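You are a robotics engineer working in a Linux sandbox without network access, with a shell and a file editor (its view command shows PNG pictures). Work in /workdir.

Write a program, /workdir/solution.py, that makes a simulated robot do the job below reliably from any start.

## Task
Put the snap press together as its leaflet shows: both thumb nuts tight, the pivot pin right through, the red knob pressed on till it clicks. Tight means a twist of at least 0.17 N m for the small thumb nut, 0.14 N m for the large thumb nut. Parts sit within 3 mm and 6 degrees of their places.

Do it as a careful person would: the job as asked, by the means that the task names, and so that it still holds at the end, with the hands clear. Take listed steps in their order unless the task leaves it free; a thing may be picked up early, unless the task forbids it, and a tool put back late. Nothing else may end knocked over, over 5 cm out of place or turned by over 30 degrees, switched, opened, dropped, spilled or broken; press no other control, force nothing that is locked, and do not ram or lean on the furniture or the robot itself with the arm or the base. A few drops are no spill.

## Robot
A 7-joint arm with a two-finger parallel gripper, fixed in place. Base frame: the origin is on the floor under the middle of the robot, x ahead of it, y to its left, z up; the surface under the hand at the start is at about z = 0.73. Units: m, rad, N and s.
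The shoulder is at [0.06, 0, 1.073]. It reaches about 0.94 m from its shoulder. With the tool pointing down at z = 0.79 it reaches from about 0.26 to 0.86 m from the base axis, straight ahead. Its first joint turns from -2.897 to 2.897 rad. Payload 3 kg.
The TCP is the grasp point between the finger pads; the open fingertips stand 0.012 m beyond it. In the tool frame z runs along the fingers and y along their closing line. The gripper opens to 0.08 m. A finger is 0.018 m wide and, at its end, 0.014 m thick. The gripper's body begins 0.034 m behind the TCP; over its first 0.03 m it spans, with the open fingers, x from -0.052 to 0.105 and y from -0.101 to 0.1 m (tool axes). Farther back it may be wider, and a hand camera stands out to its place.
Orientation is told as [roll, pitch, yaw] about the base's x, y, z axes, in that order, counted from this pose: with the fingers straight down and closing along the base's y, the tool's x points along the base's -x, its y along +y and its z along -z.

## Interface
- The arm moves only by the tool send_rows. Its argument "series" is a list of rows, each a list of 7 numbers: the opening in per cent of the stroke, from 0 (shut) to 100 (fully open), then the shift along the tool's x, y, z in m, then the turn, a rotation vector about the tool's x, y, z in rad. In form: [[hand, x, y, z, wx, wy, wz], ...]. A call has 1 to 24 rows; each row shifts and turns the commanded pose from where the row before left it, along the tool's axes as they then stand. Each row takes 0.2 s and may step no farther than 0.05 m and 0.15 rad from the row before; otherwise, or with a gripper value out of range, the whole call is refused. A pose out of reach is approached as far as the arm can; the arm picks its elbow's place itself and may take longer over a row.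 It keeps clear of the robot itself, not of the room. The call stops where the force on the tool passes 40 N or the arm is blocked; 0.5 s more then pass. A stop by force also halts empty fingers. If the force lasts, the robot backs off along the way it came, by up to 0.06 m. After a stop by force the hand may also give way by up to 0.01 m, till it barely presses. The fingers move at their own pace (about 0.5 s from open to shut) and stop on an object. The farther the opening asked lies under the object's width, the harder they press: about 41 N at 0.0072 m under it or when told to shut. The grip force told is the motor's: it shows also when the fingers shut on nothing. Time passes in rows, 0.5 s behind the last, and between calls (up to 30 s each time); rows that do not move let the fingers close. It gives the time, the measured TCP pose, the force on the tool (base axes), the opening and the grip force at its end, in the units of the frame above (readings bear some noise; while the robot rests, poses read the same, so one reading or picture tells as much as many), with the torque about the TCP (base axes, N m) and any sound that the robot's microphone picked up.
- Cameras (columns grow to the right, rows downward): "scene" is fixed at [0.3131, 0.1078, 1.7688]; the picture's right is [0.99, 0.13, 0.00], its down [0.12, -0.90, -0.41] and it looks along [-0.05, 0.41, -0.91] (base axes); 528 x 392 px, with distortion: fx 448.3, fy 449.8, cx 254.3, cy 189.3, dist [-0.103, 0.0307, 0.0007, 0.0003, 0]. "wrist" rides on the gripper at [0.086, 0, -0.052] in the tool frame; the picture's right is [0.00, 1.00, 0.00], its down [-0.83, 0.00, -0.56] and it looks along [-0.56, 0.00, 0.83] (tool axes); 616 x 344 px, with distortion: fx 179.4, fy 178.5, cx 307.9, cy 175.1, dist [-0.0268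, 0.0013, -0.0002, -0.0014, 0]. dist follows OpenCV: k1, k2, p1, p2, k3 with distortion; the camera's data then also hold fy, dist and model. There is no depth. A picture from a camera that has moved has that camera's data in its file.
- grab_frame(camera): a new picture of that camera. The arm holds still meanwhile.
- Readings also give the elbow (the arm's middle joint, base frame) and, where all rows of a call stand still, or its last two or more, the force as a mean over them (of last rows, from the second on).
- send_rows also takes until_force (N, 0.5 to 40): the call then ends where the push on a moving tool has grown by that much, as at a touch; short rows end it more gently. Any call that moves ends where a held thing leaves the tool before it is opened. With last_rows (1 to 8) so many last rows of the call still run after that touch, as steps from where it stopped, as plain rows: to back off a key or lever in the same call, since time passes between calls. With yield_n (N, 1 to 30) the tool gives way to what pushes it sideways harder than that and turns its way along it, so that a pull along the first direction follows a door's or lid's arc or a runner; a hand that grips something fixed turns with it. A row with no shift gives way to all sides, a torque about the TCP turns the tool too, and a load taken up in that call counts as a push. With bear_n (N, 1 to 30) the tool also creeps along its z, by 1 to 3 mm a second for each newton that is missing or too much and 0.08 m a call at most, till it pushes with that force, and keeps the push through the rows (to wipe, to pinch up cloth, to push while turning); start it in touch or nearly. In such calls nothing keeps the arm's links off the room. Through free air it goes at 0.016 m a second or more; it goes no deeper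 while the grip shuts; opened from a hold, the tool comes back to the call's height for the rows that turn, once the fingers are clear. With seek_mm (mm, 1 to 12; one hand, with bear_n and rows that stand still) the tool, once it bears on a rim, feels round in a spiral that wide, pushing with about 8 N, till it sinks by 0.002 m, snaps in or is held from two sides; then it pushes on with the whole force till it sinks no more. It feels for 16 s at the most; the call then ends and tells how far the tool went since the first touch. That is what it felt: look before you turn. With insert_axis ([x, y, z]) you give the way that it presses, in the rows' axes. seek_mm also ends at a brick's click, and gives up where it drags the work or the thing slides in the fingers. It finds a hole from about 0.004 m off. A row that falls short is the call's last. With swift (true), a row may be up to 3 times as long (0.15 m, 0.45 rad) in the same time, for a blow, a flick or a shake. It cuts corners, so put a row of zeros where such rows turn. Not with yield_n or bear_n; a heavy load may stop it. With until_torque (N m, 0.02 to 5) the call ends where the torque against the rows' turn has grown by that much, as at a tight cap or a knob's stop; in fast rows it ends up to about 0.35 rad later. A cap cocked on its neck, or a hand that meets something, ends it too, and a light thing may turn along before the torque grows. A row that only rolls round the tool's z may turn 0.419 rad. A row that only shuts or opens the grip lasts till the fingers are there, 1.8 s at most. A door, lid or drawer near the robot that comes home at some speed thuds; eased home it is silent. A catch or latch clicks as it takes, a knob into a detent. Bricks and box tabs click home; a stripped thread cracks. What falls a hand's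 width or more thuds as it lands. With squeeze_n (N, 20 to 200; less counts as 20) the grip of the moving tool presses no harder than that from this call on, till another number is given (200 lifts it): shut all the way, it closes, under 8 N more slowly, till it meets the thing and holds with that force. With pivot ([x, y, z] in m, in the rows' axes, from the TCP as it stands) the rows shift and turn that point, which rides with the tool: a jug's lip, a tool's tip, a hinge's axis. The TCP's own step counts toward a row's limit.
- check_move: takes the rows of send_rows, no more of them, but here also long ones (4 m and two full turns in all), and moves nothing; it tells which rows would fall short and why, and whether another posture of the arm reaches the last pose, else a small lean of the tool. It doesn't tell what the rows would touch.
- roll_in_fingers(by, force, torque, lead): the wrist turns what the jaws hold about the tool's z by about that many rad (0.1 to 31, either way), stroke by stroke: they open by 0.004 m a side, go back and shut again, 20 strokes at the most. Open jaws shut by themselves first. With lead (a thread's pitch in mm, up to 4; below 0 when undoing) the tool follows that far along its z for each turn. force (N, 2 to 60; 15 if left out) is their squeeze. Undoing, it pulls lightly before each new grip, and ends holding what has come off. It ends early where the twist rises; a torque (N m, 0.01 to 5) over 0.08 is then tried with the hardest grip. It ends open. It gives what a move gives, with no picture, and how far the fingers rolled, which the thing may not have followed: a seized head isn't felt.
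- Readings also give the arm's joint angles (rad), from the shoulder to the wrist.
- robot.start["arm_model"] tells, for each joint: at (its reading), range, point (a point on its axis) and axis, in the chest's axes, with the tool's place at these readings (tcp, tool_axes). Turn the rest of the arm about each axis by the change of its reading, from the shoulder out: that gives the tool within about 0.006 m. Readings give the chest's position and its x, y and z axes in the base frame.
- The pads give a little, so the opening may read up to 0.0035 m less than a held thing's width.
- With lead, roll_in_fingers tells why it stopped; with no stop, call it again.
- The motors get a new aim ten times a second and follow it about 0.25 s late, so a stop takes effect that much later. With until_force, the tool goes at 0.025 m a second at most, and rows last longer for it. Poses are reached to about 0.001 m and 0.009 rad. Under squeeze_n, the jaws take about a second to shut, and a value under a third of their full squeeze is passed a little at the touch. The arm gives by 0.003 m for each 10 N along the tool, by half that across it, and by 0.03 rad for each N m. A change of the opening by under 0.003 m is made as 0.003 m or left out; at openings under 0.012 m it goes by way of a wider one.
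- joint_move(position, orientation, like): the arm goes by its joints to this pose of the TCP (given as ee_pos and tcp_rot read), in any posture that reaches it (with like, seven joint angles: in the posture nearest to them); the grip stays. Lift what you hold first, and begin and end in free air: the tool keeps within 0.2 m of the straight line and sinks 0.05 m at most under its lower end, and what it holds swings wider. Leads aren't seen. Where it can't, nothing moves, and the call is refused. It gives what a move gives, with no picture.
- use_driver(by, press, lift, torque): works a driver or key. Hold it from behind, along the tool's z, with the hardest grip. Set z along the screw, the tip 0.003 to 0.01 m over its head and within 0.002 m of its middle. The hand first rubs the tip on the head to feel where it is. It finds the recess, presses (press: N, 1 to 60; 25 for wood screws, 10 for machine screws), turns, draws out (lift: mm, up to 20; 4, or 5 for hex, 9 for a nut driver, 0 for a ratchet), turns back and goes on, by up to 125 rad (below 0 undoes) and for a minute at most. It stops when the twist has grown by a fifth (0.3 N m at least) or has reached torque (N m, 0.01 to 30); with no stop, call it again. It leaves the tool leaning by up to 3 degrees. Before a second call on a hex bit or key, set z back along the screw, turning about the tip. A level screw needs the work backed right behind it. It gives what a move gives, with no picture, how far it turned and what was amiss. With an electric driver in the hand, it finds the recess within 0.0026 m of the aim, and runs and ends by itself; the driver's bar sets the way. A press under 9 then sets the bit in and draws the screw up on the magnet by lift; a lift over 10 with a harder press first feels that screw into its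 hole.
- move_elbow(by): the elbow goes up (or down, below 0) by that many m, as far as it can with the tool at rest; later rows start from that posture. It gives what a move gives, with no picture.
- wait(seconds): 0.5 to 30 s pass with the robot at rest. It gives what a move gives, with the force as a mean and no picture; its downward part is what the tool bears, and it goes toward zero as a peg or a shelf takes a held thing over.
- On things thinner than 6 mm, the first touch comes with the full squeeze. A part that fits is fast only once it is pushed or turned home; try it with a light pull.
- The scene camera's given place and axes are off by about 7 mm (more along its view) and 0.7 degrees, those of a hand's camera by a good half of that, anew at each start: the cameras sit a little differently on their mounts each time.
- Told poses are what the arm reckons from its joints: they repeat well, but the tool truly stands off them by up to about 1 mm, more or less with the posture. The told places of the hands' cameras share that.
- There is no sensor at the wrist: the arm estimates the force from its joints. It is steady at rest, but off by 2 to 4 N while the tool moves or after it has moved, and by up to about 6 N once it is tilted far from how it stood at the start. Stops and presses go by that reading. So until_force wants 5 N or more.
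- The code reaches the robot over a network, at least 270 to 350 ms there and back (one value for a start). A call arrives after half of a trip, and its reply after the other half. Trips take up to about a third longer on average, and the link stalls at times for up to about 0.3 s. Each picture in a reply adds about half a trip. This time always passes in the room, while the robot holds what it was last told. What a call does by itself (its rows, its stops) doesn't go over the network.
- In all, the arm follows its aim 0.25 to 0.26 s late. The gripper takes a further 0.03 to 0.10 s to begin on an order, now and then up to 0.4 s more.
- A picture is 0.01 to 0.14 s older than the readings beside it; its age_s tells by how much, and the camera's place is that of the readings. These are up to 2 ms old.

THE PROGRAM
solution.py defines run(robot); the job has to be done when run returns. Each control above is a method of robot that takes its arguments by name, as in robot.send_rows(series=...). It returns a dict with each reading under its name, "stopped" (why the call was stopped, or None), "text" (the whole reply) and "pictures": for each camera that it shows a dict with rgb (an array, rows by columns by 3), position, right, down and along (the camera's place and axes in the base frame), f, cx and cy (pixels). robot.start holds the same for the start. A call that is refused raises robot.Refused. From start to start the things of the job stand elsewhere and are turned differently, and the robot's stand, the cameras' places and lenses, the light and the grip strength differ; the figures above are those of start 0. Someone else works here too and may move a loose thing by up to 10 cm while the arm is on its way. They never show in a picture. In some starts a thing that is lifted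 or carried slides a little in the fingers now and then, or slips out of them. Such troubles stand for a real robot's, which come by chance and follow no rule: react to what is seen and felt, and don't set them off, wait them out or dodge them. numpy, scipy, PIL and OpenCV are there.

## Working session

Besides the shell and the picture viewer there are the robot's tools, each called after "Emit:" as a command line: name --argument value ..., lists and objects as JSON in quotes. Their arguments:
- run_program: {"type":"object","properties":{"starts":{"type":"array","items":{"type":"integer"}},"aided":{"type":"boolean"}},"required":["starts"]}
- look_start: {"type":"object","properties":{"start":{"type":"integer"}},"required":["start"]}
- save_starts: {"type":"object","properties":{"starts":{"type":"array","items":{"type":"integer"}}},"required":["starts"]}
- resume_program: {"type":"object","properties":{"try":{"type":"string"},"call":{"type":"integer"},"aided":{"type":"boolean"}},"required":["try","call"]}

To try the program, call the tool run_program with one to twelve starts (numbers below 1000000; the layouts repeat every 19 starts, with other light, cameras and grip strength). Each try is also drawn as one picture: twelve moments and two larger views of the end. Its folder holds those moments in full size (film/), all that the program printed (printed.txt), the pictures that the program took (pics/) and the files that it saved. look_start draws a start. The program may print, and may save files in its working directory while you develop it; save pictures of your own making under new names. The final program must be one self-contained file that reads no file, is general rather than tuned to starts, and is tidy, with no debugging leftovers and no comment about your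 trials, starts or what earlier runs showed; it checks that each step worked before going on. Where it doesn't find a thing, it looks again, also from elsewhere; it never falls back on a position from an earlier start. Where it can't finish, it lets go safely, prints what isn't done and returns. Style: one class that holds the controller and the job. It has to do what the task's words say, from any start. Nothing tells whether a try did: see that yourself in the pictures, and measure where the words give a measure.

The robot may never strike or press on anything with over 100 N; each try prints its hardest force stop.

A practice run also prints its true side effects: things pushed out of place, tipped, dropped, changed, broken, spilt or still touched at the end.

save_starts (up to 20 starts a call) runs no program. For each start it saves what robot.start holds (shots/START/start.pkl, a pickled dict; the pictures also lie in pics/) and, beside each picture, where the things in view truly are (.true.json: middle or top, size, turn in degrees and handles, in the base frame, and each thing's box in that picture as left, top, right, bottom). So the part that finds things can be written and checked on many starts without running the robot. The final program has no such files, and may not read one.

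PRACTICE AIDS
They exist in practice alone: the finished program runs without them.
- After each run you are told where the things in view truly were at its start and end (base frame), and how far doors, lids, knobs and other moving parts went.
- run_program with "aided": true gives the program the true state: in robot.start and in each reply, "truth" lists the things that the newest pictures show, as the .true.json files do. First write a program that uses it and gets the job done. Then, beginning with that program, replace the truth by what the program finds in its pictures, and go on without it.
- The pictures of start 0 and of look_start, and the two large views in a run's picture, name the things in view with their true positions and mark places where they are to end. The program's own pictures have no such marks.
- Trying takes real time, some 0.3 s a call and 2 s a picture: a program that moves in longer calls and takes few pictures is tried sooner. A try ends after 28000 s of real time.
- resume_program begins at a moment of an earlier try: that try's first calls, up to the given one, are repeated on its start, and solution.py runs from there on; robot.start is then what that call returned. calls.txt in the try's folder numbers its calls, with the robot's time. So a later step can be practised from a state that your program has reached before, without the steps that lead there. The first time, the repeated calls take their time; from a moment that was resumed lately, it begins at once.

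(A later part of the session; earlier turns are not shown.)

```bash
cd /workdir && ls && wc -l src/*.py && cat src/a_geo.py
```

```text
__pycache__
b.pkl
b2.pkl
bases.pkl
d2.py
d3.py
d4.py
d5.py
d6.py
d7.py
d8.py
dev.py
dims.py
ed.py
eng.py
ex.py
fit0.pkl
fit13.pkl
fit17.pkl
fit3.pkl
fit4.pkl
fit9.pkl
geo.py
lg.py
mk.py
mont.py
near9.pkl
o1.txt
o2.txt
pics
rect.py
runs
shots
show.py
sm.py
solution.py
src
src_old
stage1.py
stage2.py
start0
t1.py
t10.py
t11.py
t12.py
t13.py
t14.py
t15.py
t2.py
t3.py
t4.py
t5.py
t6.py
t7.py
t8.py
t9.py
tail.py
tl.py
top.py
tq.py
tri.py
v
x1.py
x2.py
x3.py
x4.py
  169 src/a_geo.py
  135 src/b_parts.py
  386 src/c_see.py
  129 src/d_plan.py
  598 src/e_job.py
 1417 total
"""Puts the snap press together as its leaflet shows.

Lengths are in m, except in the drawings of the parts, which are in mm. A pose is a 4 x 4 matrix.
The press frame has its origin on the bench under the ring seat, x along the lever, y toward the
hem guide and z up.
"""
from itertools import islice, product
from operator import itemgetter
from types import SimpleNamespace

import cv2
import numpy as np
from scipy.ndimage import gaussian_filter, map_coordinates, maximum_filter
from scipy.spatial import ConvexHull, cKDTree
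from scipy.spatial.transform import Rotation

MM = 1e-3
UP = np.array([0.0, 0.0, 1.0])
FINGERS_DOWN = np.diag([-1.0, 1.0, -1.0])


# ---------------------------------------------------------------- poses

def pose(place=(0, 0, 0), turn=(0, 0, 0)):
    """A pose from a place and a rotation vector or matrix."""
    out = np.eye(4)
    out[:3, :3] = turn if np.ndim(turn) == 2 else Rotation.from_rotvec(turn).as_matrix()
    out[:3, 3] = place
    return out


def flat(x, y, z, yaw=0.0):
    return pose((x, y, z), (0, 0, yaw))


def invert(frame):
    return pose(-frame[:3, :3].T @ frame[:3, 3], frame[:3, :3].T)


def apply(frame, points):
    return np.asarray(points) @ frame[:3, :3].T + frame[:3, 3]


def shifted(frame, by):
    return pose(frame[:3, 3] + by, frame[:3, :3])


def turn_of(frame):
    return Rotation.from_matrix(frame[:3, :3]).as_rotvec()


def length(vector):
    return np.linalg.norm(vector, axis=-1)


def dot(a, b):
    return (a * b).sum(-1)


def unit(vector):
    return vector / (length(vector)[..., None] + 1e-12)


def tool_angles(tool):
    """The tool's lean (a level rotation vector) and its heading, within the wrist's range."""
    axis = np.cross(tool[:3, 2], UP)
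    lean = unit(axis) * np.arctan2(length(axis), -tool[2, 2])
    level = pose(turn=-lean)[:3, :3] @ tool[:3, :3] @ FINGERS_DOWN
    bearing = np.arctan2(tool[1, 3], tool[0, 3])
    heading = np.arctan2(level[1, 0], level[0, 0])
    return lean, bearing + (heading - bearing + 0.75 * np.pi) % (2 * np.pi) - 0.75 * np.pi


def tool_pose(place, heading, lean=(0, 0, 0)):
    return pose(place, lean) @ flat(0, 0, 0, heading) @ pose(turn=FINGERS_DOWN)


# ---------------------------------------------------------------- shapes, drawn in mm

def box(xs, ys, zs):
    return np.array([(x, y, z) for x in xs for y in ys for z in zs], float)


def rounded_box(xs, ys, zs, radius):
    corners = box(xs, ys, zs)
    outward = np.sign(corners - corners.mean(0))
    bulges = unit(box((0, 1), (0, 1), (0, 1))[1:])
    return np.vstack([corners + outward * radius * (bulge - 1) for bulge in bulges])


def circle(radius, z, at=(0, 0), corners=24):
    angles = np.arange(corners) * 2 * np.pi / corners
    return np.c_[at[0] + radius * np.cos(angles), at[1] + radius * np.sin(angles), np.full(corners, z)]


def lathe(*profile, at=(0, 0)):
    """A round solid from (radius, z) pairs."""
    return np.vstack([circle(radius, z, at) for radius, z in profile])


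def rectangle(xs, ys, z):
    return box(xs, ys, [z])[[0, 1, 3, 2]]


def along_y(points):
    return points[:, [0, 2, 1]]


def thinned(points, cell):
    return points[np.unique((points / cell).round() @ [1, 1e4, 1e8], return_index=True)[1]]


def make_shape(coats, solids, rims=(), grain=2.0):
    """Convex solids with their colours, and the rims (loop, normal) of holes and marks on their faces.

    The shape holds the solids' planes and corners, a skin of points, and samples of all edges:
    point, tangent, the normals of the two faces, whether it is sharp, its solid and its length.
    """
    planes, corners, edges, skin = [], [], [], []
    for owner, points in enumerate(solids):
        hull = ConvexHull(points)
        normals = hull.equations[:, :3]
        planes.append(np.unique(hull.equations.round(5), axis=0) * [1, 1, 1, MM])
        corners.append(points[hull.vertices] * MM)
        for i, triangle in enumerate(hull.simplices):
            a, b, c = points[triangle]
            steps = 1 + int(length(points[triangle] - [b, c, a]).max() / grain)
            u, v = np.array(np.tril_indices(steps + 1))[..., None] / steps
            skin.append(a + u * (b - a) + v * (c - b))
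            for opposite, j in enumerate(hull.neighbors[i]):
                bend = normals[i] @ normals[j]
                if j > i and bend < 0.99999:
                    edges.append((*points[np.delete(triangle, opposite)], normals[i], normals[j], bend < 0.6, owner))
    for loop, normal in rims:
        edges += [(a, b, normal, normal, True, -1) for a, b in zip(loop, np.roll(loop, 1, 0))]
    samples = []
    for a, b, left, right, sharp, owner in edges:
        count = max(1, round(length(b - a) / 2))
        samples += [[*(a + share * (b - a)) * MM, *unit(b - a), *left, *right, sharp, owner, length(b - a) * MM / count]
                    for share in (np.arange(count) + 0.5) / count]
    samples = np.array(samples)
    for owner, faces in enumerate(planes):
        outside = (samples[:, :3] @ faces[:, :3].T + faces[:, 3]).max(1) > 1e-4
        samples = samples[outside | np.isin(samples[:, 13], (owner, -1))]
    every = np.vstack(corners)
    return SimpleNamespace(
        coats=np.resize(coats.split(), len(solids)), planes=planes, corners=corners, edges=samples,
        skin=thinned(np.vstack(skin), grain) * MM, middle=(every.min(0) + every.max(0)) / 2,
        radius=length(np.ptp(every, axis=0)) / 2)


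def outside_by(shape, points):
    """For each solid of the shape, about how far the points (shape's frame) lie outside it."""
    return np.array([(points @ faces[:, :3].T + faces[:, 3]).max(-1) for faces in shape.planes])


def hidden(shape, frame, eye, points):
    """Which of the points the shape hides from the eye."""
    eye, points = apply(invert(frame), eye), apply(invert(frame), points)
    out = np.zeros(len(points), bool)
    for faces, corners in zip(shape.planes, shape.corners):
        middle = corners.mean(0)
        near = length(np.cross(unit(points - eye), middle - eye)) < length(corners - middle).max()
        start = faces[:, :3] @ eye + faces[:, 3] + 1e-4
        end = points[near] @ faces[:, :3].T + faces[:, 3] + 1e-4
        cut = start / np.where(start == end, 1e-12, start - end)
        enters, leaves = np.where(start > end, cut, 0).max(1), np.where(start < end, cut, 1).min(1)
        out[near] |= np.maximum(enters, 0) < np.minimum(leaves, 1)
    return out
```

```bash
cd /workdir && cat src/b_parts.py
```

```text
def drum(radius, low, high, bevel=0.0, at=(0, 0)):
    return lathe((radius - bevel, low), (radius, low + bevel), (radius, high - bevel), (radius - bevel, high), at=at)


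def both_faces(loop, low, high, turn=lambda points: points):
    """The rims of a hole that goes through from one height to another."""
    return [(turn(loop + [0, 0, z]), turn(UP[None] * side)[0]) for z, side in ((low, -1), (high, 1))]


# ---------------------------------------------------------------- the hand, the press and its parts

def grip(xs, ys, zs, axis=1, cost=0.0):
    """The holds on a block that the pads close on along an axis: (tool's pose, width, cost) each."""
    block, holds = box(xs, ys, zs) * MM, []
    middle = block.mean(0)
    for side, pitch in product((1, -1), np.radians(np.arange(0, 360, 10))):
        closing = side * np.eye(3)[axis]
        fingers = Rotation.from_rotvec(closing * pitch).apply(np.eye(3)[axis - 1])
        front = ((block - middle) @ fingers).min()
        holds += [(pose(middle + fingers * (front + depth * MM - FINGERTIP), np.c_[np.cross(closing, fingers), closing, fingers]),
                   np.ptp(block[:, axis]), cost + shallow)
                  for depth, shallow in GRIP_DEPTHS if depth < 9.5 - front / MM]
    return holds


def round_grip(radius, low, high, cost=0.0):
    holds = grip((0, 0), (-radius, radius), (low, high), 1, cost)
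    return holds[:len(holds) // 2]


def with_holds(part, holds):
    tools, widths, costs = map(np.array, zip(*holds))
    return SimpleNamespace(**{**vars(part), 'holds': tools, 'widths': widths, 'costs': costs})


def make_part(name, shape, downs=((0, 0, -1),), round=False, holds=(), on=None, seat=(0, 0, 0), turn=(0, 0, 0),
              entry=0, out=(0, 0, 1), slack=2, hover=0, pitch=0, play=(0.0007, 0.0007, 0.0003, 0.002, 0.002, 0.008)):
    """A shape with the directions, in its own frame, on which it can rest; a round one is so about z.

    It belongs at the seat in the frame of the part that it goes on. It may first touch at the entry,
    so far out along its own direction "out", and a light push brings it within the slack of its seat,
    while it hovers so much over that. A nut has a pitch. The play tells how it may shift and turn there.
    """
    rests = [pose(turn=Rotation.align_vectors([-UP], [down])[0].as_matrix()) for down in downs]
    part = SimpleNamespace(
        name=name, rests=rests, round=round, on=on, seat=pose(np.array(seat) * MM, turn), play=play, out=np.array(out),
        entry=entry * MM, slack=slack * MM, hover=hover * MM, pitch=pitch * MM, **vars(shape))
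    return with_holds(part, holds) if holds else part


FINGERTIP = 0.012
GRIP_DEPTHS = (4, 1.6), (6, 0.7), (9, 0.25), (12, 0.05), (15, 0.0)
FINGER = make_shape('any', [box((-9, 9), (0, 15), (-6, 12)),
                            np.vstack([box((-9, 9), (7, 15), [-5]), box((-11, 11), (10, 27), (-25, -40))])])
PALM = make_shape('any', [np.vstack([box((-24, 24), (-102, 102), [-33]), box((-34, 34), (-102, 102), (-46, -104))])], grain=4)
WRIST = make_shape('any', [np.vstack([lathe((12, -30), (23, -45), (23, -75), at=(86, 0)), box([30], (-22, 22), (-60, -104))]),
                           lathe((45, -54), (54, -56), (54, -104), (48, -170)), drum(68, -290, -165)], grain=6)

ROUND_RESTS = (0, 0, -1), (1, 0, 0), (0, 0, 1)
THREADED = 0.0002, 0.0002, 0.003, 0.002, 0.002, 0.002
FLAT_RESTS = (0, 0, -1), (0, 1, 0), (0, -1, 0)
BASE = make_part('base', make_shape(
    'blue blue blue steel steel steel steel blue blue',
    [rounded_box((-150, 50), (-50, 80), (-2, 14), 3), rounded_box((-140.3, -47.1), (-20, 20), (5, 80), 3),
     drum(23.7, 10, 18.4), box((-123.8, -63.3), (-20.2, -19), (38, 60.5)),
     np.vstack([box((-126, -104), (-11, 11), (79, 104.7)), box((-123.2, -106.8), (-8.2, 8.2), [107.5])]),
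     lathe((4, 95), (4, 123.3), (2, 125.3), at=(-115, 0)), lathe((3, 10), (3, 39.5), (1, 41.5), at=(0, 56)),
     box((-19.8, -16), (38, 75), (10, 17)), box((16, 19.8), (38, 75), (10, 17))],
    [(circle(19.1, 18.4), UP)], grain=2.5))
LEAFLET = make_part('leaflet', make_shape(
    'any', [np.vstack([box((-280, 147), (148, 341), [0]), box((-280, 147), [294], [262])])], grain=4))
STAND = make_part('pin stand', make_shape(
    'any', [box((-73, 19), (-17, 43), (0, 10)), drum(13.5, 0, 46, at=(-50, 13)), box((-14, 14), (-17, 0), (0, 19)),
            box((-12, 12), (7, 12), (0, 32)), box((-12, 12), (28, 34), (0, 32))]))

HOLDER = make_part(
    'die holder', make_shape('black', [drum(18, 0, 18)], [(circle(7.4, 18), UP)]),
    ROUND_RESTS, True, round_grip(18, 0, 18), BASE, (0, 0, 14), entry=5)
DIE = make_part(
    'lower die', make_shape('brass', [drum(7, 0, 22, 1)]),
    ROUND_RESTS[:2], True, round_grip(7, 8, 21), HOLDER, (0, 0, 8.4), entry=10, slack=3)
GUIDE = make_part(
    'hem guide', make_shape('orange', [box((-26, 26), (-25.7, -18.3), (0, 25.7)), box((-15, 15), (-20, 16), (0, 12))],
                            both_faces(circle(3.5, 0), 0, 12)),
    [(0, 0, -1), (0, -1, 0), (0, 0.371, 0.929)], False,
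    grip((-15, 15), (-6, 10), (0, 12), 0) + grip((-26, 26), (-25.7, -18.3), (8, 25.7), 0, 0.9)
    + grip((-8, 8), (-25.7, -18.3), (12, 25.7), 1, 0.7), BASE, (0, 56, 14), entry=28)
SMALL_NUT = make_part(
    'small thumb nut', make_shape('brass', [drum(12.4, 3, 18), drum(8, 0, 4)], both_faces(circle(3.2, 0), 0, 18)),
    ROUND_RESTS, True, round_grip(12.4, 3, 18), BASE, (0, 56, 26), entry=16, slack=9.5, pitch=1.0,
    play=THREADED)
HEAD = make_part(
    'press head', make_shape(
        'blue', [box((-140, 18.5), (-18, 18), (0, 28)), box((-76, -47), (-18, -7.6), (20, 88)),
                 box((-76, -47), (7.6, 18), (20, 88)), box((-76, -70.5), (-18, 18), (20, 82)),
                 box((-76, -55.7), (-18, 18), (20, 66))],
        both_faces(circle(6.25, 0), 0, 28) + both_faces(rectangle((-126.2, -103.8), (-11.2, 11.2), 0), 0, 28)
        + both_faces(circle(4.3, 0, (-60, 77)), -18, 18, along_y)),
    FLAT_RESTS, False, grip((-70, -52), (-18, 18), (70, 88)) + grip((-76, -47), (-9, 9), (70, 88), 0, 0.6)
    + grip((-76, -47), (-18, 18), (40, 42), 0, 1.0),
    BASE, (0, 0, 80), entry=46, slack=4, play=(0.0002, 0.0005, 0.0001, 0.001, 0.001, 0.008))
LARGE_NUT = make_part(
    'large thumb nut', make_shape('green', [drum(16.8, 3, 18), drum(10, 0, 4)], both_faces(circle(4, 0), 0, 18)),
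    ROUND_RESTS, True, round_grip(16.8, 3, 18), HEAD, (-115, 0, 28), entry=18, slack=10.5, pitch=1.5,
    play=THREADED)
SPRING = make_part(
    'return spring', make_shape('steel', [drum(9.3, 0, 25.8, 0.6)], both_faces(circle(7.4, 0), 0, 25.8)),
    ROUND_RESTS[:2], True, round_grip(9.3, 6, 25.8), HEAD, (0, 0, 28), entry=4, slack=12)
RAM = make_part(
    'press ram', make_shape('steel mirror', [drum(11, 72, 84), lathe((5, 0), (6, 1), (6, 74))]),
    [(0, 0, -1), (0.9975, 0, -0.07), (0, 0, 1)], True,
    round_grip(11, 72, 84) + round_grip(6, 44, 60, 0.5) + round_grip(6, 26, 42, 1.0), HEAD, (0, 0, -18), entry=72, slack=4)
LEVER = make_part(
    'press lever', make_shape(
        'black black steel',
        [np.vstack([along_y(drum(10, -7, 7, at=(0, 10))), box([75], (-7, 7), [0]), box([88], (-7, 7), (13, 20))]),
         box((80, 160), (-7, 7), (13, 20)), drum(4, 15, 30.5, at=(148, 0))],
        both_faces(circle(4.25, 0, (0, 10)), -7, 7, along_y)),
    FLAT_RESTS, False, grip((50, 66), (-7, 7), (0, 20)) + grip((28, 44), (-7, 7), (0, 20), 1, 0.6)
    + grip((82, 98), (-7, 7), (13, 20), 1, 0.8) + grip((50, 66), (-7, 7), (0, 20), 2), HEAD, (-60, 0, 67), (0, 0.03, 0),
    entry=23, out=(1, 0, 0), slack=4, hover=4, play=(0.0007, 0.0015, 0.0015, 0.02, 0.02, 0.015))
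PIN = make_part(
    'pivot pin', make_shape('brass steel', [drum(10, -17.5, 0, 1), lathe((3.7, -1), (3.7, 41), (1.5, 44))]),
    [(1, 0, 0), (0, 0, -1)], True, round_grip(10, -17.5, -7.5), HEAD, (-60, -18, 77), (-np.pi / 2, 0, 0),
    entry=44, out=(0, 0, -1), slack=5)
KNOB = make_part(
    'palm knob', make_shape('red', [drum(12.7, 0, 16), lathe((16.8, 14.6), (16.8, 22.1), (15.8, 24.5), (13.6, 25.5))]),
    ROUND_RESTS, True, round_grip(16.8, 14.6, 22.1), LEVER, (148, 0, 20), entry=10.5, slack=6)

ROLLED = {HEAD.name: with_holds(HEAD, grip((-76, -47), (-9, 9), (70, 88), 0)),
          LEVER.name: with_holds(LEVER, grip((144, 152), (-4, 4), (32, 33), 0))}
LEAFLET_ORDER = HOLDER, DIE, GUIDE, SMALL_NUT, HEAD, LARGE_NUT, SPRING, RAM, LEVER, PIN, KNOB
SEARCH_ORDER = HEAD, GUIDE, LARGE_NUT, KNOB, LEVER, HOLDER, PIN, SMALL_NUT, DIE, RAM, SPRING
```

```bash
cd /workdir && cat src/c_see.py
```

```text
# ---------------------------------------------------------------- pictures

first = itemgetter(0)
GREYS = 'black', 'steel', 'mirror'
LIKELY, PROBABLE, SURE = 1.55, 1.9, 2.1
STANDING = 0.005, 0.005, 0.0002, 0.001, 0.001, 0.1
LYING = 0.005, 0.005, 0.002, 0.05, 0.05, 0.1
ASKEW = 0.004, 0.004, 0.004, 0.3, 0.3, 0.3
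STILL = 0.005, 0.005, 0.0002, 0.01, 0.01, 0.1
CELL = 0.003
GRIPPED = 0.0002, 0.0005, 0.0004, 0.002, 0.003, 0.002


def make_view(picture):
    """A picture with its camera; blockers lists the (part, pose) pairs that hide things in it."""
    axes = Rotation.from_matrix(np.array([picture['right'], picture['down'], picture['along']]).T)
    image = cv2.GaussianBlur(picture['rgb'].astype(np.float32), (0, 0), 0.6)
    logs = np.log(image + 6)
    tints = np.dstack([logs[..., 0] - logs[..., 1], logs[..., 1] - logs[..., 2], logs[..., 1]])
    wood = (abs(tints[..., 0] - 0.35) < 0.2) & (abs(tints[..., 1] - 0.52) < 0.27)
    return SimpleNamespace(
        image=image, tints=tints - np.median(tints[wood if wood.any() else ~wood], 0), blockers=[],
        camera=pose(picture['position'], axes.as_matrix()), distortion=np.array(picture['dist'], float),
        focal=np.array([picture['f'], picture['fy']]), centre=np.array([picture['cx'], picture['cy']]))


def evidence(view, colour):
    """For each pixel, from -1 to 1, how well it shows the colour; tints count from the bench's wood."""
    red, yellow, light = view.tints.transpose(2, 0, 1)
    plain = np.minimum(0.22 - abs(red + 0.1), 0.25 - yellow) / 0.05
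    grey = (-0.17 - yellow) / 0.08
    tests = {
        'blue': lambda: [(-0.33 - red) / 0.08, (-0.33 - yellow) / 0.1],
        'green': lambda: [(-0.3 - red) / 0.1, (yellow + 0.3) / 0.08],
        'red': lambda: [(red - 0.6 * yellow - 0.42) / 0.1, (red - 0.12) / 0.08],
        'orange': lambda: [(red - 0.28 * yellow - 0.12) / 0.05, (0.45 - red + 0.6 * yellow) / 0.1],
        'brass': lambda: [(yellow - 0.22) / 0.1, (0.1 - red + 0.28 * yellow) / 0.05],
        'black': lambda: [plain, np.maximum((-0.75 - light) / 0.2, np.minimum(grey, 0.2 - light))],
        'steel': lambda: [plain, np.maximum(grey, np.minimum((-0.3 - light) / 0.2, 0))],
        'mirror': lambda: [plain, (light + 1.2) / 0.2, np.maximum(grey, np.minimum((-0.2 - light) / 0.2, 0.3))],
        'wood': lambda: [(0.13 - abs(red)) / 0.04, (0.22 - abs(yellow)) / 0.06, (light + 1.1) / 0.2]}
    return np.clip(np.minimum.reduce(tests[colour]()), -1, 1)


def project(view, points, camera=None):
    local = apply(invert(view.camera if camera is None else camera), points)
    depth = np.maximum(local[..., 2], 1e-3)
    x, y = np.clip(local[..., 0] / depth, -4, 4), np.clip(local[..., 1] / depth, -4, 4)
    k1, k2, p1, p2, k3 = view.distortion
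    r2 = np.minimum(x * x + y * y, 6)
    gain = 1 + r2 * (k1 + r2 * (k2 + r2 * k3))
    return np.stack([x * gain + 2 * p1 * x * y + p2 * (r2 + 2 * x * x),
                     y * gain + 2 * p2 * x * y + p1 * (r2 + 2 * y * y)], -1) * view.focal + view.centre


def back_project(view, pixels, height):
    """Where the rays of these pixels reach the height."""
    pixels = np.asarray(pixels, float)
    plain = cv2.undistortPoints(((pixels - view.centre) / view.focal).reshape(-1, 1, 2), np.eye(3), view.distortion)
    rays = np.c_[plain[:, 0], np.ones(len(plain))] @ view.camera[:3, :3].T
    points = view.camera[:3, 3] + rays * (height - view.camera[2, 3]) / np.minimum(rays[:, 2:], -1e-3)
    return points.reshape(*pixels.shape[:-1], 3)


def in_picture(view, pixels, margin=3):
    return ((pixels > margin) & (pixels < np.array(view.image.shape[1::-1]) - 1 - margin)).all(-1)


def in_sight(view, points, blockers=()):
    seen = in_picture(view, project(view, points))
    for part, frame in [*view.blockers, *blockers]:
        seen[seen] = ~hidden(part, frame, view.camera[:3, 3], points[seen])
    return seen


def silhouette(view, things, colours=None):
    """A mask of the (part, pose) pairs, or of their solids with one of these colours."""
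    mask = np.zeros(view.image.shape[:2], np.uint8)
    for part, frame in things:
        for corners, coat in zip(part.corners, part.coats):
            if colours is None or coat in ('any', *colours):
                pixels = project(view, apply(frame, corners))
                cv2.fillConvexPoly(mask, cv2.convexHull((pixels * 8).astype(np.int32)), 1, cv2.LINE_8, 3)
    return mask


def grown(mask, by):
    return cv2.dilate(mask, np.ones((2 * by + 1, 2 * by + 1)))


def level_grid(centre, half, step):
    offsets = np.arange(-half, half + 1) * step
    return centre + np.dstack([*np.meshgrid(offsets, offsets), np.zeros((len(offsets),) * 2)])


def from_above(views, maps, centre, half, step):
    """What each view's map shows at the points of a level grid."""
    coarse = level_grid(centre, half // 6 + 1, 6 * step)
    zoom = np.c_[np.eye(2) * 6, np.full(2, half - 6 * (half // 6 + 1))]
    return np.array([cv2.remap(image, cv2.warpAffine(project(view, coarse).astype(np.float32), zoom, (2 * half + 1,) * 2),
                               None, cv2.INTER_LINEAR) for view, image in zip(views, maps)])


def outline(view, part, frame, blockers=()):
    """Samples of the edges in sight: their points (part's frame), pixels, normals and weights."""
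    edges = part.edges
    toward = apply(invert(frame), view.camera[:3, 3]) - edges[:, :3]
    left, right = dot(toward, edges[:, 6:9]) > 0, dot(toward, edges[:, 9:12]) > 0
    edges = edges[(left != right) | (left & (edges[:, 12] > 0))]
    edges = edges[in_sight(view, apply(frame, edges[:, :3]), [(part, frame), *blockers])]
    points = edges[:, :3]
    pixels = project(view, apply(frame, points))
    runs = project(view, apply(frame, points + edges[:, 3:6] * edges[:, 14:])) - pixels
    return points, pixels, unit(runs[:, ::-1] * [-1, 1]), np.minimum(length(runs), 4)


def nearest_edges(view, pixels, normals, reach):
    """How far along each normal the picture has its likeliest edge, and how strong that is."""
    offsets = np.arange(-reach - 1, reach + 1.01, 0.5)
    across = pixels[:, None] + offsets[:, None] * normals[:, None]
    sideways = (normals[:, ::-1] * [0.7, -0.7])[:, None]
    profile = sum(cv2.remap(view.image, (across + side * sideways).astype(np.float32), None, cv2.INTER_CUBIC,
                            borderMode=cv2.BORDER_REPLICATE) for side in (-1, 0, 1)) / 3
    slope = length(profile[:, 2:] - profile[:, :-2])
    before, here, after, offsets = slope[:, :-2], slope[:, 1:-1], slope[:, 2:], offsets[2:-2]
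    peaks = here * (here > before) * (here >= after)
    best = np.arange(len(pixels)), (peaks * np.exp(-(offsets / reach) ** 2)).argmax(1)
    fine = 0.25 * (before - after)[best] / np.minimum((before - 2 * here + after)[best], -1e-6)
    return offsets[best[1]] + np.clip(fine, -0.5, 0.5), peaks[best]


def fit_edges(views, part, place, spreads, blockers=(), reaches=(4, 3, 2, 1.5, 1.5)):
    """Fits the part's edges to the pictures.

    place(values) gives the part's pose and the cameras' poses; spreads tells how far each value
    is expected from zero. Returns the values and the share of the outline that lies on an edge.
    """
    spreads = np.asarray(spreads, float)
    values, support = np.zeros(len(spreads)), 0.0
    for reach in reaches:
        frame, cameras = place(values)
        nudged = [place(values + 1e-5 * axis) for axis in np.eye(len(values))]
        found = []
        for i, view in enumerate(views):
            view.camera = cameras[i]
            points, pixels, normals, weights = outline(view, part, frame, blockers)
            if len(points):
                slopes = [((project(view, apply(other, points), moved[i]) - pixels) * normals).sum(1) / 1e-5
                          for other, moved in nudged]
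                found.append(np.column_stack([*nearest_edges(view, pixels, normals, reach), weights, *slopes]))
        if not found:
            return values, 0.0
        found = np.vstack(found)
        misses, strengths, weights, slopes = *found[:, :3].T, found[:, 3:]
        step = np.zeros(len(values))
        for _ in range(6):
            trust = weights * np.minimum(strengths / 25, 1) / (1 + ((misses - slopes @ step) * 4 / reach) ** 2)
            step = np.linalg.solve(slopes.T @ (slopes * trust[:, None]) + np.diag(spreads ** -2),
                                   slopes.T @ (trust * misses) - values / spreads ** 2)
        values = values + step
        support = weights @ ((abs(misses - slopes @ step) < 0.7) * np.minimum(strengths / 8, 1)) / (weights.sum() + 8)
    for view, camera in zip(views, place(values)[1]):
        view.camera = camera
    return values, support


def fit_pose(views, part, frame, spreads, known=(), reaches=(3, 2, 1.5, 1.5), axes=np.eye(3)):
    """The pose near frame that fits best; spreads are for shifts along the axes and turns about them."""
    cameras, middle = [view.camera for view in views], apply(frame, part.middle)

    def place(values):
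        return pose(middle + axes @ values[:3], axes @ values[3:]) @ shifted(frame, -middle), cameras

    values, support = fit_edges(views, part, place, spreads, known, reaches)
    fitted = place(values)[0]
    if part.round:
        fitted = fitted @ flat(0, 0, 0, -turn_of(invert(frame) @ fitted)[2])
    return fitted, support


def refit(view, part, frame, spreads, shifts, known, axes):
    """Like fit_pose, but it also starts from poses so shifted (mm), in case one fits clearly better."""
    fitted, support = fit_pose([view], part, frame, spreads, known, (2, 1.5, 1.5), axes)
    wider = np.maximum(spreads, [*np.ptp(shifts, axis=0) * MM / 5, 0, 0.02, 0])
    other, rival = max((fit_pose([view], part, shifted(frame, axes @ shift * MM), wider, known, axes=axes) for shift in shifts),
                       key=lambda fit: fit[1])
    return (other, rival) if rival > support + 0.07 else (fitted, support)


def clues(view, part, known):
    """The evidence of the part's colours, less what the hand and the known things account for."""
    covered, maps = silhouette(view, known) > 0, {}
    for colour in set(part.coats):
        clue = evidence(view, colour)
        clue[covered] = np.maximum(clue[covered], 0)
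        alike = silhouette(view, view.blockers + known, GREYS if colour in GREYS else [colour])
        maps[colour] = np.where(grown(alike, 1), 0, clue)
    return maps


def colour_fit(views, maps, part, frame):
    """How much of the silhouette shows the part's colours, less how much of its border does."""
    sums, areas = np.zeros(2), np.full(2, 20.0)
    for view, colours in zip(views, maps):
        shown = np.max([np.where(silhouette(view, [(part, frame)], [colour]), clue, -2) for colour, clue in colours.items()], 0)
        inner = np.uint8(shown > -2)
        around = grown(inner, 4) > grown(inner, 1)
        sums += shown[inner > 0].sum(), np.maximum(colours[part.coats[0]][around], 0).sum()
        areas += abs(shown[inner > 0]).sum(), around.sum()
    return (sums / areas) @ [1, -1]


def resting(part, rest, spot, yaw):
    """The part's pose in one of its rests, with its middle over the spot on the ground."""
    frame = flat(0, 0, 0, yaw) @ rest
    lowest = apply(frame, np.vstack(part.corners))[:, 2].min()
    return shifted(frame, spot - np.append(apply(frame, part.middle)[:2], lowest))


def at_rest(part, frame, ground):
    """Whether the part lies on level ground of this height in one of its rests."""
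    return any(abs(rest[2, 2] - frame[2, 2]) < 0.08 and abs(apply(resting(part, rest, ground * UP, 0), part.middle)[2]
                                                           - apply(frame, part.middle)[2]) < 0.002 for rest in part.rests)


def agreement(votes):
    """The common verdict of the views' votes; a vote against counts twice."""
    votes = np.minimum(votes, 2 * votes)
    return votes.sum(0) / (np.maximum(abs(votes), abs(votes) > 0.1).sum(0) + 0.7)


def guesses(views, maps, part, rest, centre, span):
    """Poses in this rest on the ground round the centre whose slices agree best with the views' colours."""
    step = np.clip(part.radius / 15, 0.0025, 0.005)
    half, size = int(span / step), int(part.radius / step) + 4
    frame = resting(part, rest, np.zeros(3), 0.0)
    layers = []
    top = apply(frame, np.vstack(part.corners))[:, 2].max()
    for height in (min(0.25 * top, 0.012), 0.55 * top, 0.93 * top):
        points = apply(invert(frame), level_grid(height * UP, size, step))
        inside = outside_by(part, points) < step / 4
        for colour in maps[0]:
            inner = np.float32(inside[part.coats == colour].any(0))
            if inner.any():
                votes = from_above(views, [each[colour] for each in maps], centre + height * UP, half + size, step)
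                border = grown(inner, 3) - grown(inner, 1)
                layers.append((agreement(votes), inner - border * inner.sum() / border.sum() / 2))
    area = sum((stamp > 0).sum() for _, stamp in layers)
    best, turned = np.full((2, 2 * half + 1, 2 * half + 1), -1.0)
    for yaw in [0.0] if part.round and abs(rest[2, 2]) > 0.99 else np.arange(0, 2 * np.pi, 1.6 * step / part.radius):
        turn = cv2.getRotationMatrix2D((size, size), -np.degrees(yaw), 1)
        scores = sum(cv2.matchTemplate(level, cv2.warpAffine(stamp, turn, stamp.shape), cv2.TM_CCORR)
                     for level, stamp in layers) / area
        turned[scores > best], best = yaw, np.maximum(best, scores)
    peaks = (best == grown(best, 2)) & (best > 0.3)
    return [(score, resting(part, rest, spot, yaw))
            for score, spot, yaw in zip(best[peaks], level_grid(centre, half, step)[peaks], turned[peaks])]


def colour_volume(views, maps, part, known, centre, half):
    """How well the views agree that each cell (x, y, z) over the ground shows one of the part's colours."""
    maps = [np.max(list(each.values()), 0) for each in maps]
    strict = [np.minimum(clue, np.max(list(clues(view, part, []).values()), 0)) for view, clue in zip(views, maps)]
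    layers = []
    for height in np.arange(0, 0.18, CELL):
        layer = agreement(from_above(views, maps, centre + height * UP, half, CELL))
        points = level_grid(centre + height * UP, half, CELL)[layer > 0.25]
        if len(points):
            votes = [map_coordinates(clue, project(view, points).T[::-1], order=1) * in_sight(view, points, known)
                     for view, clue in zip(views, strict)]
            layer[layer > 0.25] = agreement(np.array(votes))
        layers.append(np.maximum(layer * abs(layer), -0.2))
    return np.float32(layers).T


def climb(volume, part, seed):
    """Moves the part about from the seed, a cell, till it fills the volume best.

    Gives the (score, pose) pairs of the end, and of the part turned over there in all ways that score about as well.
    """
    random, corners = np.random.default_rng(0), np.vstack(part.corners)
    probes = random.uniform(corners.min(0) - 0.008, corners.max(0) + 0.008, (5000, 3))
    outside = outside_by(part, probes).min(0)
    centre = probes[outside < 0].mean(0)
    inner, outer = ((probes[among][:80] - centre) / CELL for among in (outside < -0.001, abs(outside - 0.006) < 0.002))
    arms = np.sqrt((inner ** 2).sum(1).mean() - (inner ** 2).mean(0))

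    def rate(turns, cells):
        points = turns.as_matrix() @ np.vstack([inner, outer]).T + cells[..., None]
        shown = map_coordinates(volume, points.transpose(1, 0, 2), order=1, cval=-0.5)
        return shown[:, :len(inner)].mean(1) - 0.7 * np.maximum(shown[:, len(inner):], 0).mean(1)

    def improve(turns, cells, strides, nimble):
        scores = rate(turns, cells)
        for stride in strides:
            kept = np.argsort(-scores)[:max(100, int(0.92 * len(scores)))]
            turns, cells, scores = turns[kept], cells[kept], scores[kept]
            turned = turns * Rotation.from_rotvec(random.normal(size=cells.shape) * stride / arms * nimble)
            moved = cells + random.normal(size=cells.shape) * stride
            rated = rate(turned, moved)
            better = rated > scores
            turns[better], cells[better], scores[better] = turned[better], moved[better], rated[better]
        return turns, cells, scores

    turns = Rotation.from_quat(random.normal(size=(1500, 4)))
    turns, cells, scores = improve(turns, seed - turns.apply(random.choice(inner, 1500)), np.geomspace(1.5, 0.2, 70), 1)
    flips = Rotation.create_group('I' if part.round else 'O')
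    if part.round:
        flips = flips[np.unique(flips.apply(UP).round(3) + 0.0, axis=0, return_index=True)[1]]
    best = scores.argmax()
    turns, cells, scores = improve(turns[best] * flips, cells[[best] * len(flips)], np.geomspace(1, 0.2, 40), 0.1)
    return [(np.sqrt(score), pose(cell * CELL, turn) @ pose(-centre))
            for score, cell, turn in zip(scores, cells, turns.as_matrix()) if score > max(0.6 * scores.max(), 0.1)]


def stray_guesses(views, maps, part, known, centre, span):
    """Poses at any tilt and height that agree with the views' colours; the best come first."""
    half = int(span / CELL)
    volume = colour_volume(views, maps, part, known, centre, half)
    contrast = gaussian_filter(np.maximum(volume, 0), 1.3) - gaussian_filter(np.maximum(volume, 0), 5)
    peaks = (contrast == maximum_filter(contrast, 11)) & (contrast > 0.02)
    seeds = np.argwhere(peaks)[np.argsort(-contrast[peaks])[:10]]
    return sorted(((score, shifted(frame, centre - np.array([half, half, 0]) * CELL))
                   for seed in seeds for score, frame in climb(volume, part, seed)), key=first, reverse=True)


def sunk_in(part, frame, known):
    """Whether the part would reach well into one of the known things."""
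    return any((outside_by(other, apply(invert(place) @ frame, part.skin[::11])) < -0.004).mean(1).max() > 0.05
               for other, place in known)


def judge(views, maps, part, known, score, frame, spreads):
    """Fits a guess to the views that show it best; gives its merit and the fitted pose."""
    middle, skin = apply(frame, part.middle), apply(frame, part.skin[::23])
    order = np.argsort([length(view.camera[:3, 3] - middle) - in_sight(view, skin, known).mean() for view in views])[:4]
    views, maps = [views[i] for i in order], [maps[i] for i in order]
    reaches = (6, 5, 4, 3, 2, 1.5) if part.radius > 0.04 else (4, 3, 3, 2, 2, 1.5) if spreads is ASKEW else (2, 2, 1.5)
    frame, support = fit_pose(views, part, frame, spreads, known, reaches)
    return score + 1.5 * support + 0.5 * colour_fit(views, maps, part, frame) - 0.1 * (spreads is not STANDING), frame


def search(views, part, known, areas, enough=SURE):
    """The merit of the likeliest pose of the part at rest on these (centre, span) areas, and that pose."""
    maps = [clues(view, part, known) for view in views]
    best = 0.0, None
    for number, rest in enumerate(part.rests):
        options = [(score - 0.4 * length(frame[:3, 3] - areas[0][0]), frame) for area in areas
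                   for score, frame in guesses(views, maps, part, rest, *area)]
        options.sort(key=lambda option: -option[0])
        for score, frame in islice((option for option in options if not sunk_in(part, option[1], known)), 6):
            middle = apply(frame, part.middle)
            for yaw in [0] if part.round and abs(rest[2, 2]) > 0.99 else [0, np.pi]:
                start = flat(*middle, yaw) @ shifted(frame, -middle)
                best = max(best, judge(views, maps, part, known, score, start, LYING if number else STANDING), key=first)
            if best[0] > enough:
                return best
    return best


def rummage(views, part, known, centre, span, seats=()):
    """Like search, for a part that may lean on other things, lie on top of them or sit at one of the seats."""
    maps, best = [clues(view, part, known) for view in views], (0.0, None)
    options = [(0.6, seat) for seat in seats]
    options += [option for option in stray_guesses(views, maps, part, known, centre, span) if not sunk_in(part, option[1], known)]
    for score, frame in options[:32]:
        best = max(best, (*judge(views, maps, part, known, score, frame, ASKEW), score), key=first)
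    if best[0] and part.radius > 0.03:
        middle, score = best[1] @ pose(part.middle), best[2]
        along = np.eye(3)[np.ptp(part.skin, axis=0).argmax()]
        for by, over in product(np.linspace(-0.015, 0.015, 7), (0, np.pi)):
            frame = middle @ pose(by * along, (0, over, 0)) @ pose(-part.middle)
            best = max(best, judge(views, maps, part, known, score, frame, ASKEW), key=first)
    return best[:2]


def strange_things(views, known, centre):
    """Points that no view shows as bare bench and that the known things don't explain."""
    maps = [np.where(grown(silhouette(view, view.blockers + known), 3), 0, -evidence(view, 'wood')) for view in views]
    points, standing = [], True
    for height in np.arange(0.005, 0.08, 0.012):
        votes = from_above(views, maps, centre + height * UP, 75, 0.008)
        standing = standing & (votes.sum(0) > 2.2) & (votes.min(0) > -0.5)
        points.append(level_grid(centre + height * UP, 75, 0.008)[standing])
    return np.vstack(points)
```

```bash
cd /workdir && cat src/d_plan.py
```

```text
# ---------------------------------------------------------------- planning

GAP = 0.010
OUT_OF_REACH = 50.0
FINGER_POINTS = np.vstack([thinned(FINGER.skin, 0.005), *FINGER.corners])
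BODY_POINTS = np.vstack([thinned(PALM.skin, 0.009), *PALM.corners, thinned(WRIST.skin[WRIST.skin[:, 2] > -0.07], 0.008),
                         thinned(WRIST.skin, 0.025)])
HAND_POINTS = np.float32(np.vstack([FINGER_POINTS, FINGER_POINTS * [1, -1, 1], BODY_POINTS]))
HAND_SIDES = np.float32(np.repeat([0.5, -0.5, 0], [len(FINGER_POINTS)] * 2 + [len(BODY_POINTS)]))
BOWL = 0.06 * np.vstack([[-UP]] + [circle(np.sin(angle), -np.cos(angle), corners=corners) for angle, corners in ((0.45, 7), (0.9, 12), (1.4, 15))])
SPINS = np.array([flat(0, 0, 0, angle) for angle in np.radians(np.arange(0, 360, 15))])


def hand_shapes(tool, opening):
    return [(PALM, tool)] + [(FINGER, tool @ flat(0, 0, 0, side) @ flat(0, opening / 2, 0)) for side in (0, np.pi)]


def posture(tools, shoulder):
    """With the elbow up: the wrist's centre, the forearm's direction and the way from the wrist to the tool's axis."""
    fingers = tools[..., :3, 2]
    flange = tools[..., :3, 3] - 0.207 * fingers - shoulder
    forearm = unit(flange * [1, 1, 0]) - UP / 2
    for _ in range(3):
        offset = unit(forearm - dot(forearm, fingers)[..., None] * fingers)
        wrist = flange - 0.088 * offset
        stretch = length(wrist)[..., None]
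        dip = np.arccos(np.minimum((stretch ** 2 + 0.0476) / (0.7856 * stretch), 1)) + 0.21
        forearm = unit(wrist) * np.cos(dip) + unit(np.cross(wrist, np.cross(wrist, UP))) * np.sin(dip)
    return wrist + shoulder, forearm, offset


def arm_clouds(tools, openings, shoulder):
    """Points all over the hand and under the wrist and the forearm, for each of these poses and openings."""
    tools = np.float32(tools)
    spread = HAND_SIDES[:, None] * (np.float32(openings)[..., None] * tools[:, :3, 1])[:, None]
    hand = HAND_POINTS @ tools[:, :3, :3].transpose(0, 2, 1) + tools[:, None, :3, 3] + spread
    wrist, forearm, offset = posture(tools, shoulder)
    hinge = np.cross(offset, tools[:, :3, 2])
    centres = [wrist + 0.05 * offset, wrist + 0.06 * hinge, wrist - 0.06 * hinge] + [wrist - by * forearm for by in (0, 0.08, 0.16)]
    return np.hstack([hand] + [np.float32(centre[:, None] + BOWL) for centre in centres])


def headroom(clouds, obstacles, ground, margins):
    """For each sideways margin, how far each cloud of points stands over the ground and the obstacles."""
    cell = margins[0] / 2
    low = np.array([clouds[..., 0].min(), clouds[..., 1].min()]) - margins[-1]
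    rows, columns = [((clouds[..., axis] - low[axis]) / cell + 0.5).astype(np.int32) for axis in (0, 1)]
    relief = np.full(np.array([rows.max(), columns.max()]) + int(margins[-1] / cell) + 1, ground, np.float32)
    cells = np.round((obstacles[:, :2] - low) / cell).astype(int)
    inside = ((cells >= 0) & (cells < relief.shape)).all(1)
    np.maximum.at(relief, tuple(cells[inside].T), np.float32(obstacles[inside, 2]))
    index, rooms = rows * relief.shape[1] + columns, []
    for more in np.diff([0, *margins]):
        size = 2 * round(more / cell) + 1
        relief = cv2.dilate(relief, cv2.getStructuringElement(cv2.MORPH_ELLIPSE, (size, size)))
        rooms.append((clouds[..., 2] - relief.take(index)).min(1))
    return np.array(rooms)


def strain(tools, shoulder):
    """A cost that grows as the arm nears the end of its reach or of its wrist's ranges."""
    fingers, camera_side = tools[..., :3, 2], tools[..., :3, 0]
    wrist, forearm, offset = posture(tools, shoulder)
    stretch = length(wrist - shoulder)
    roll = np.arctan2(dot(np.cross(offset, camera_side), fingers), -dot(offset, camera_side))
    roll = abs((roll + 0.75 * np.pi) % (2 * np.pi) - np.pi)
    bend = np.arccos(np.clip(dot(forearm, fingers), -1, 1))
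    nearness = np.array([(stretch - 0.685) / 0.032, (0.3 - stretch) / 0.07, (roll - 2.3) / 0.42, (0.55 - bend) / 0.35])
    return (np.maximum(nearness, 0) ** 2 + OUT_OF_REACH * (nearness > 1)).sum(0) + 0.01 * roll


def station(part, frame, obstacles, ground, shoulder, shunned=()):
    """For each hold of the part at this pose, the best pose of the tool, coming from above, and its cost.

    Poses like the shunned ones cost more.
    """
    tools = (frame @ (SPINS if part.round else SPINS[:1]))[None] @ part.holds[:, None]
    lean = np.arccos(np.clip(-tools[..., 2, 2], -1, 1))
    costs = (lean / 0.5) ** 2 + (tools[..., 2, 1] / 0.2) ** 2 + OUT_OF_REACH * (lean > 1.13)
    for other in shunned:
        costs += 2 * np.exp(-((tools - other)[..., :3, :] ** 2).sum(-2) @ [2, 2, 2, 400])
    open_to = costs < 8
    costs[open_to] += strain(tools[open_to], shoulder)
    open_to = costs < 8
    costs[~open_to] = OUT_OF_REACH
    if open_to.any():
        clouds = arm_clouds(tools[open_to], part.widths[open_to.nonzero()[0]] + GAP, shoulder)
        rooms = headroom(clouds, obstacles, ground, (0.002, 0.004, 0.008, 0.014))
        own = headroom(clouds, apply(frame, part.skin), ground, [0.002])[0]
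        costs[open_to] += OUT_OF_REACH * (np.minimum(rooms[0], own) < 0.0007)
        costs[open_to] += [0.8, 0.4, 0.15] @ np.clip(1 - rooms[1:] / 0.003, 0, 1)
    best = np.arange(len(costs)), costs.argmin(1)
    return SimpleNamespace(frame=frame, tools=tools[best], costs=costs[best])


def carry(part, start, end):
    """The best way to take the part from one station to another in one hold."""
    costs = part.costs + start.costs + end.costs
    best = costs.argmin()
    hold = invert(start.frame) @ start.tools[best]
    return SimpleNamespace(cost=costs[best], hold=hold, width=part.widths[best], goal=end.tools[best] @ invert(hold))


def rolling_over(part, frame):
    """The poses of a part as it rolls about its lower edge, from its side till it would drop onto its foot."""
    side = np.sign(frame[2, 1])
    edge = frame @ flat(0, -side * part.skin[:, 1].max(), 0)
    return [edge @ pose(turn=(-side * angle, 0, 0)) @ invert(edge) @ frame for angle in np.linspace(0, 1.26, 19)]


def widest_stroke(place, opening, obstacles, ground, shoulder):
    """The pose at this place from which the hand can roll farthest clockwise, and how far."""
    step = 0.02
    tools = np.array([tool_pose(place, heading) for heading in np.arctan2(place[1], place[0]) + np.arange(3.2, -1.7, -step)])
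    free = headroom(arm_clouds(tools, opening, shoulder), obstacles, ground, [0.002])[0] > 0.0005
    runs = np.cumsum(free) - np.maximum.accumulate(np.cumsum(free) * ~free)
    steps = min(runs.max() - 1, 140)
    return tools[runs.argmax() - (runs.max() + steps) // 2], steps * step


def between(start, end, step, turn=0.14):
    """The tool's poses on the way, so far apart at the most; the heading keeps within the wrist's range."""
    (lean, heading), (last_lean, last_heading) = tool_angles(start), tool_angles(end)
    shift = end[:3, 3] - start[:3, 3]
    count = 1 + int(max(length(shift) / step, (abs(last_heading - heading) + length(last_lean - lean)) / turn))
    return [tool_pose(start[:3, 3] + share * shift, heading + share * (last_heading - heading),
                      lean + share * (last_lean - lean)) for share in np.arange(1, count + 1) / count]
```

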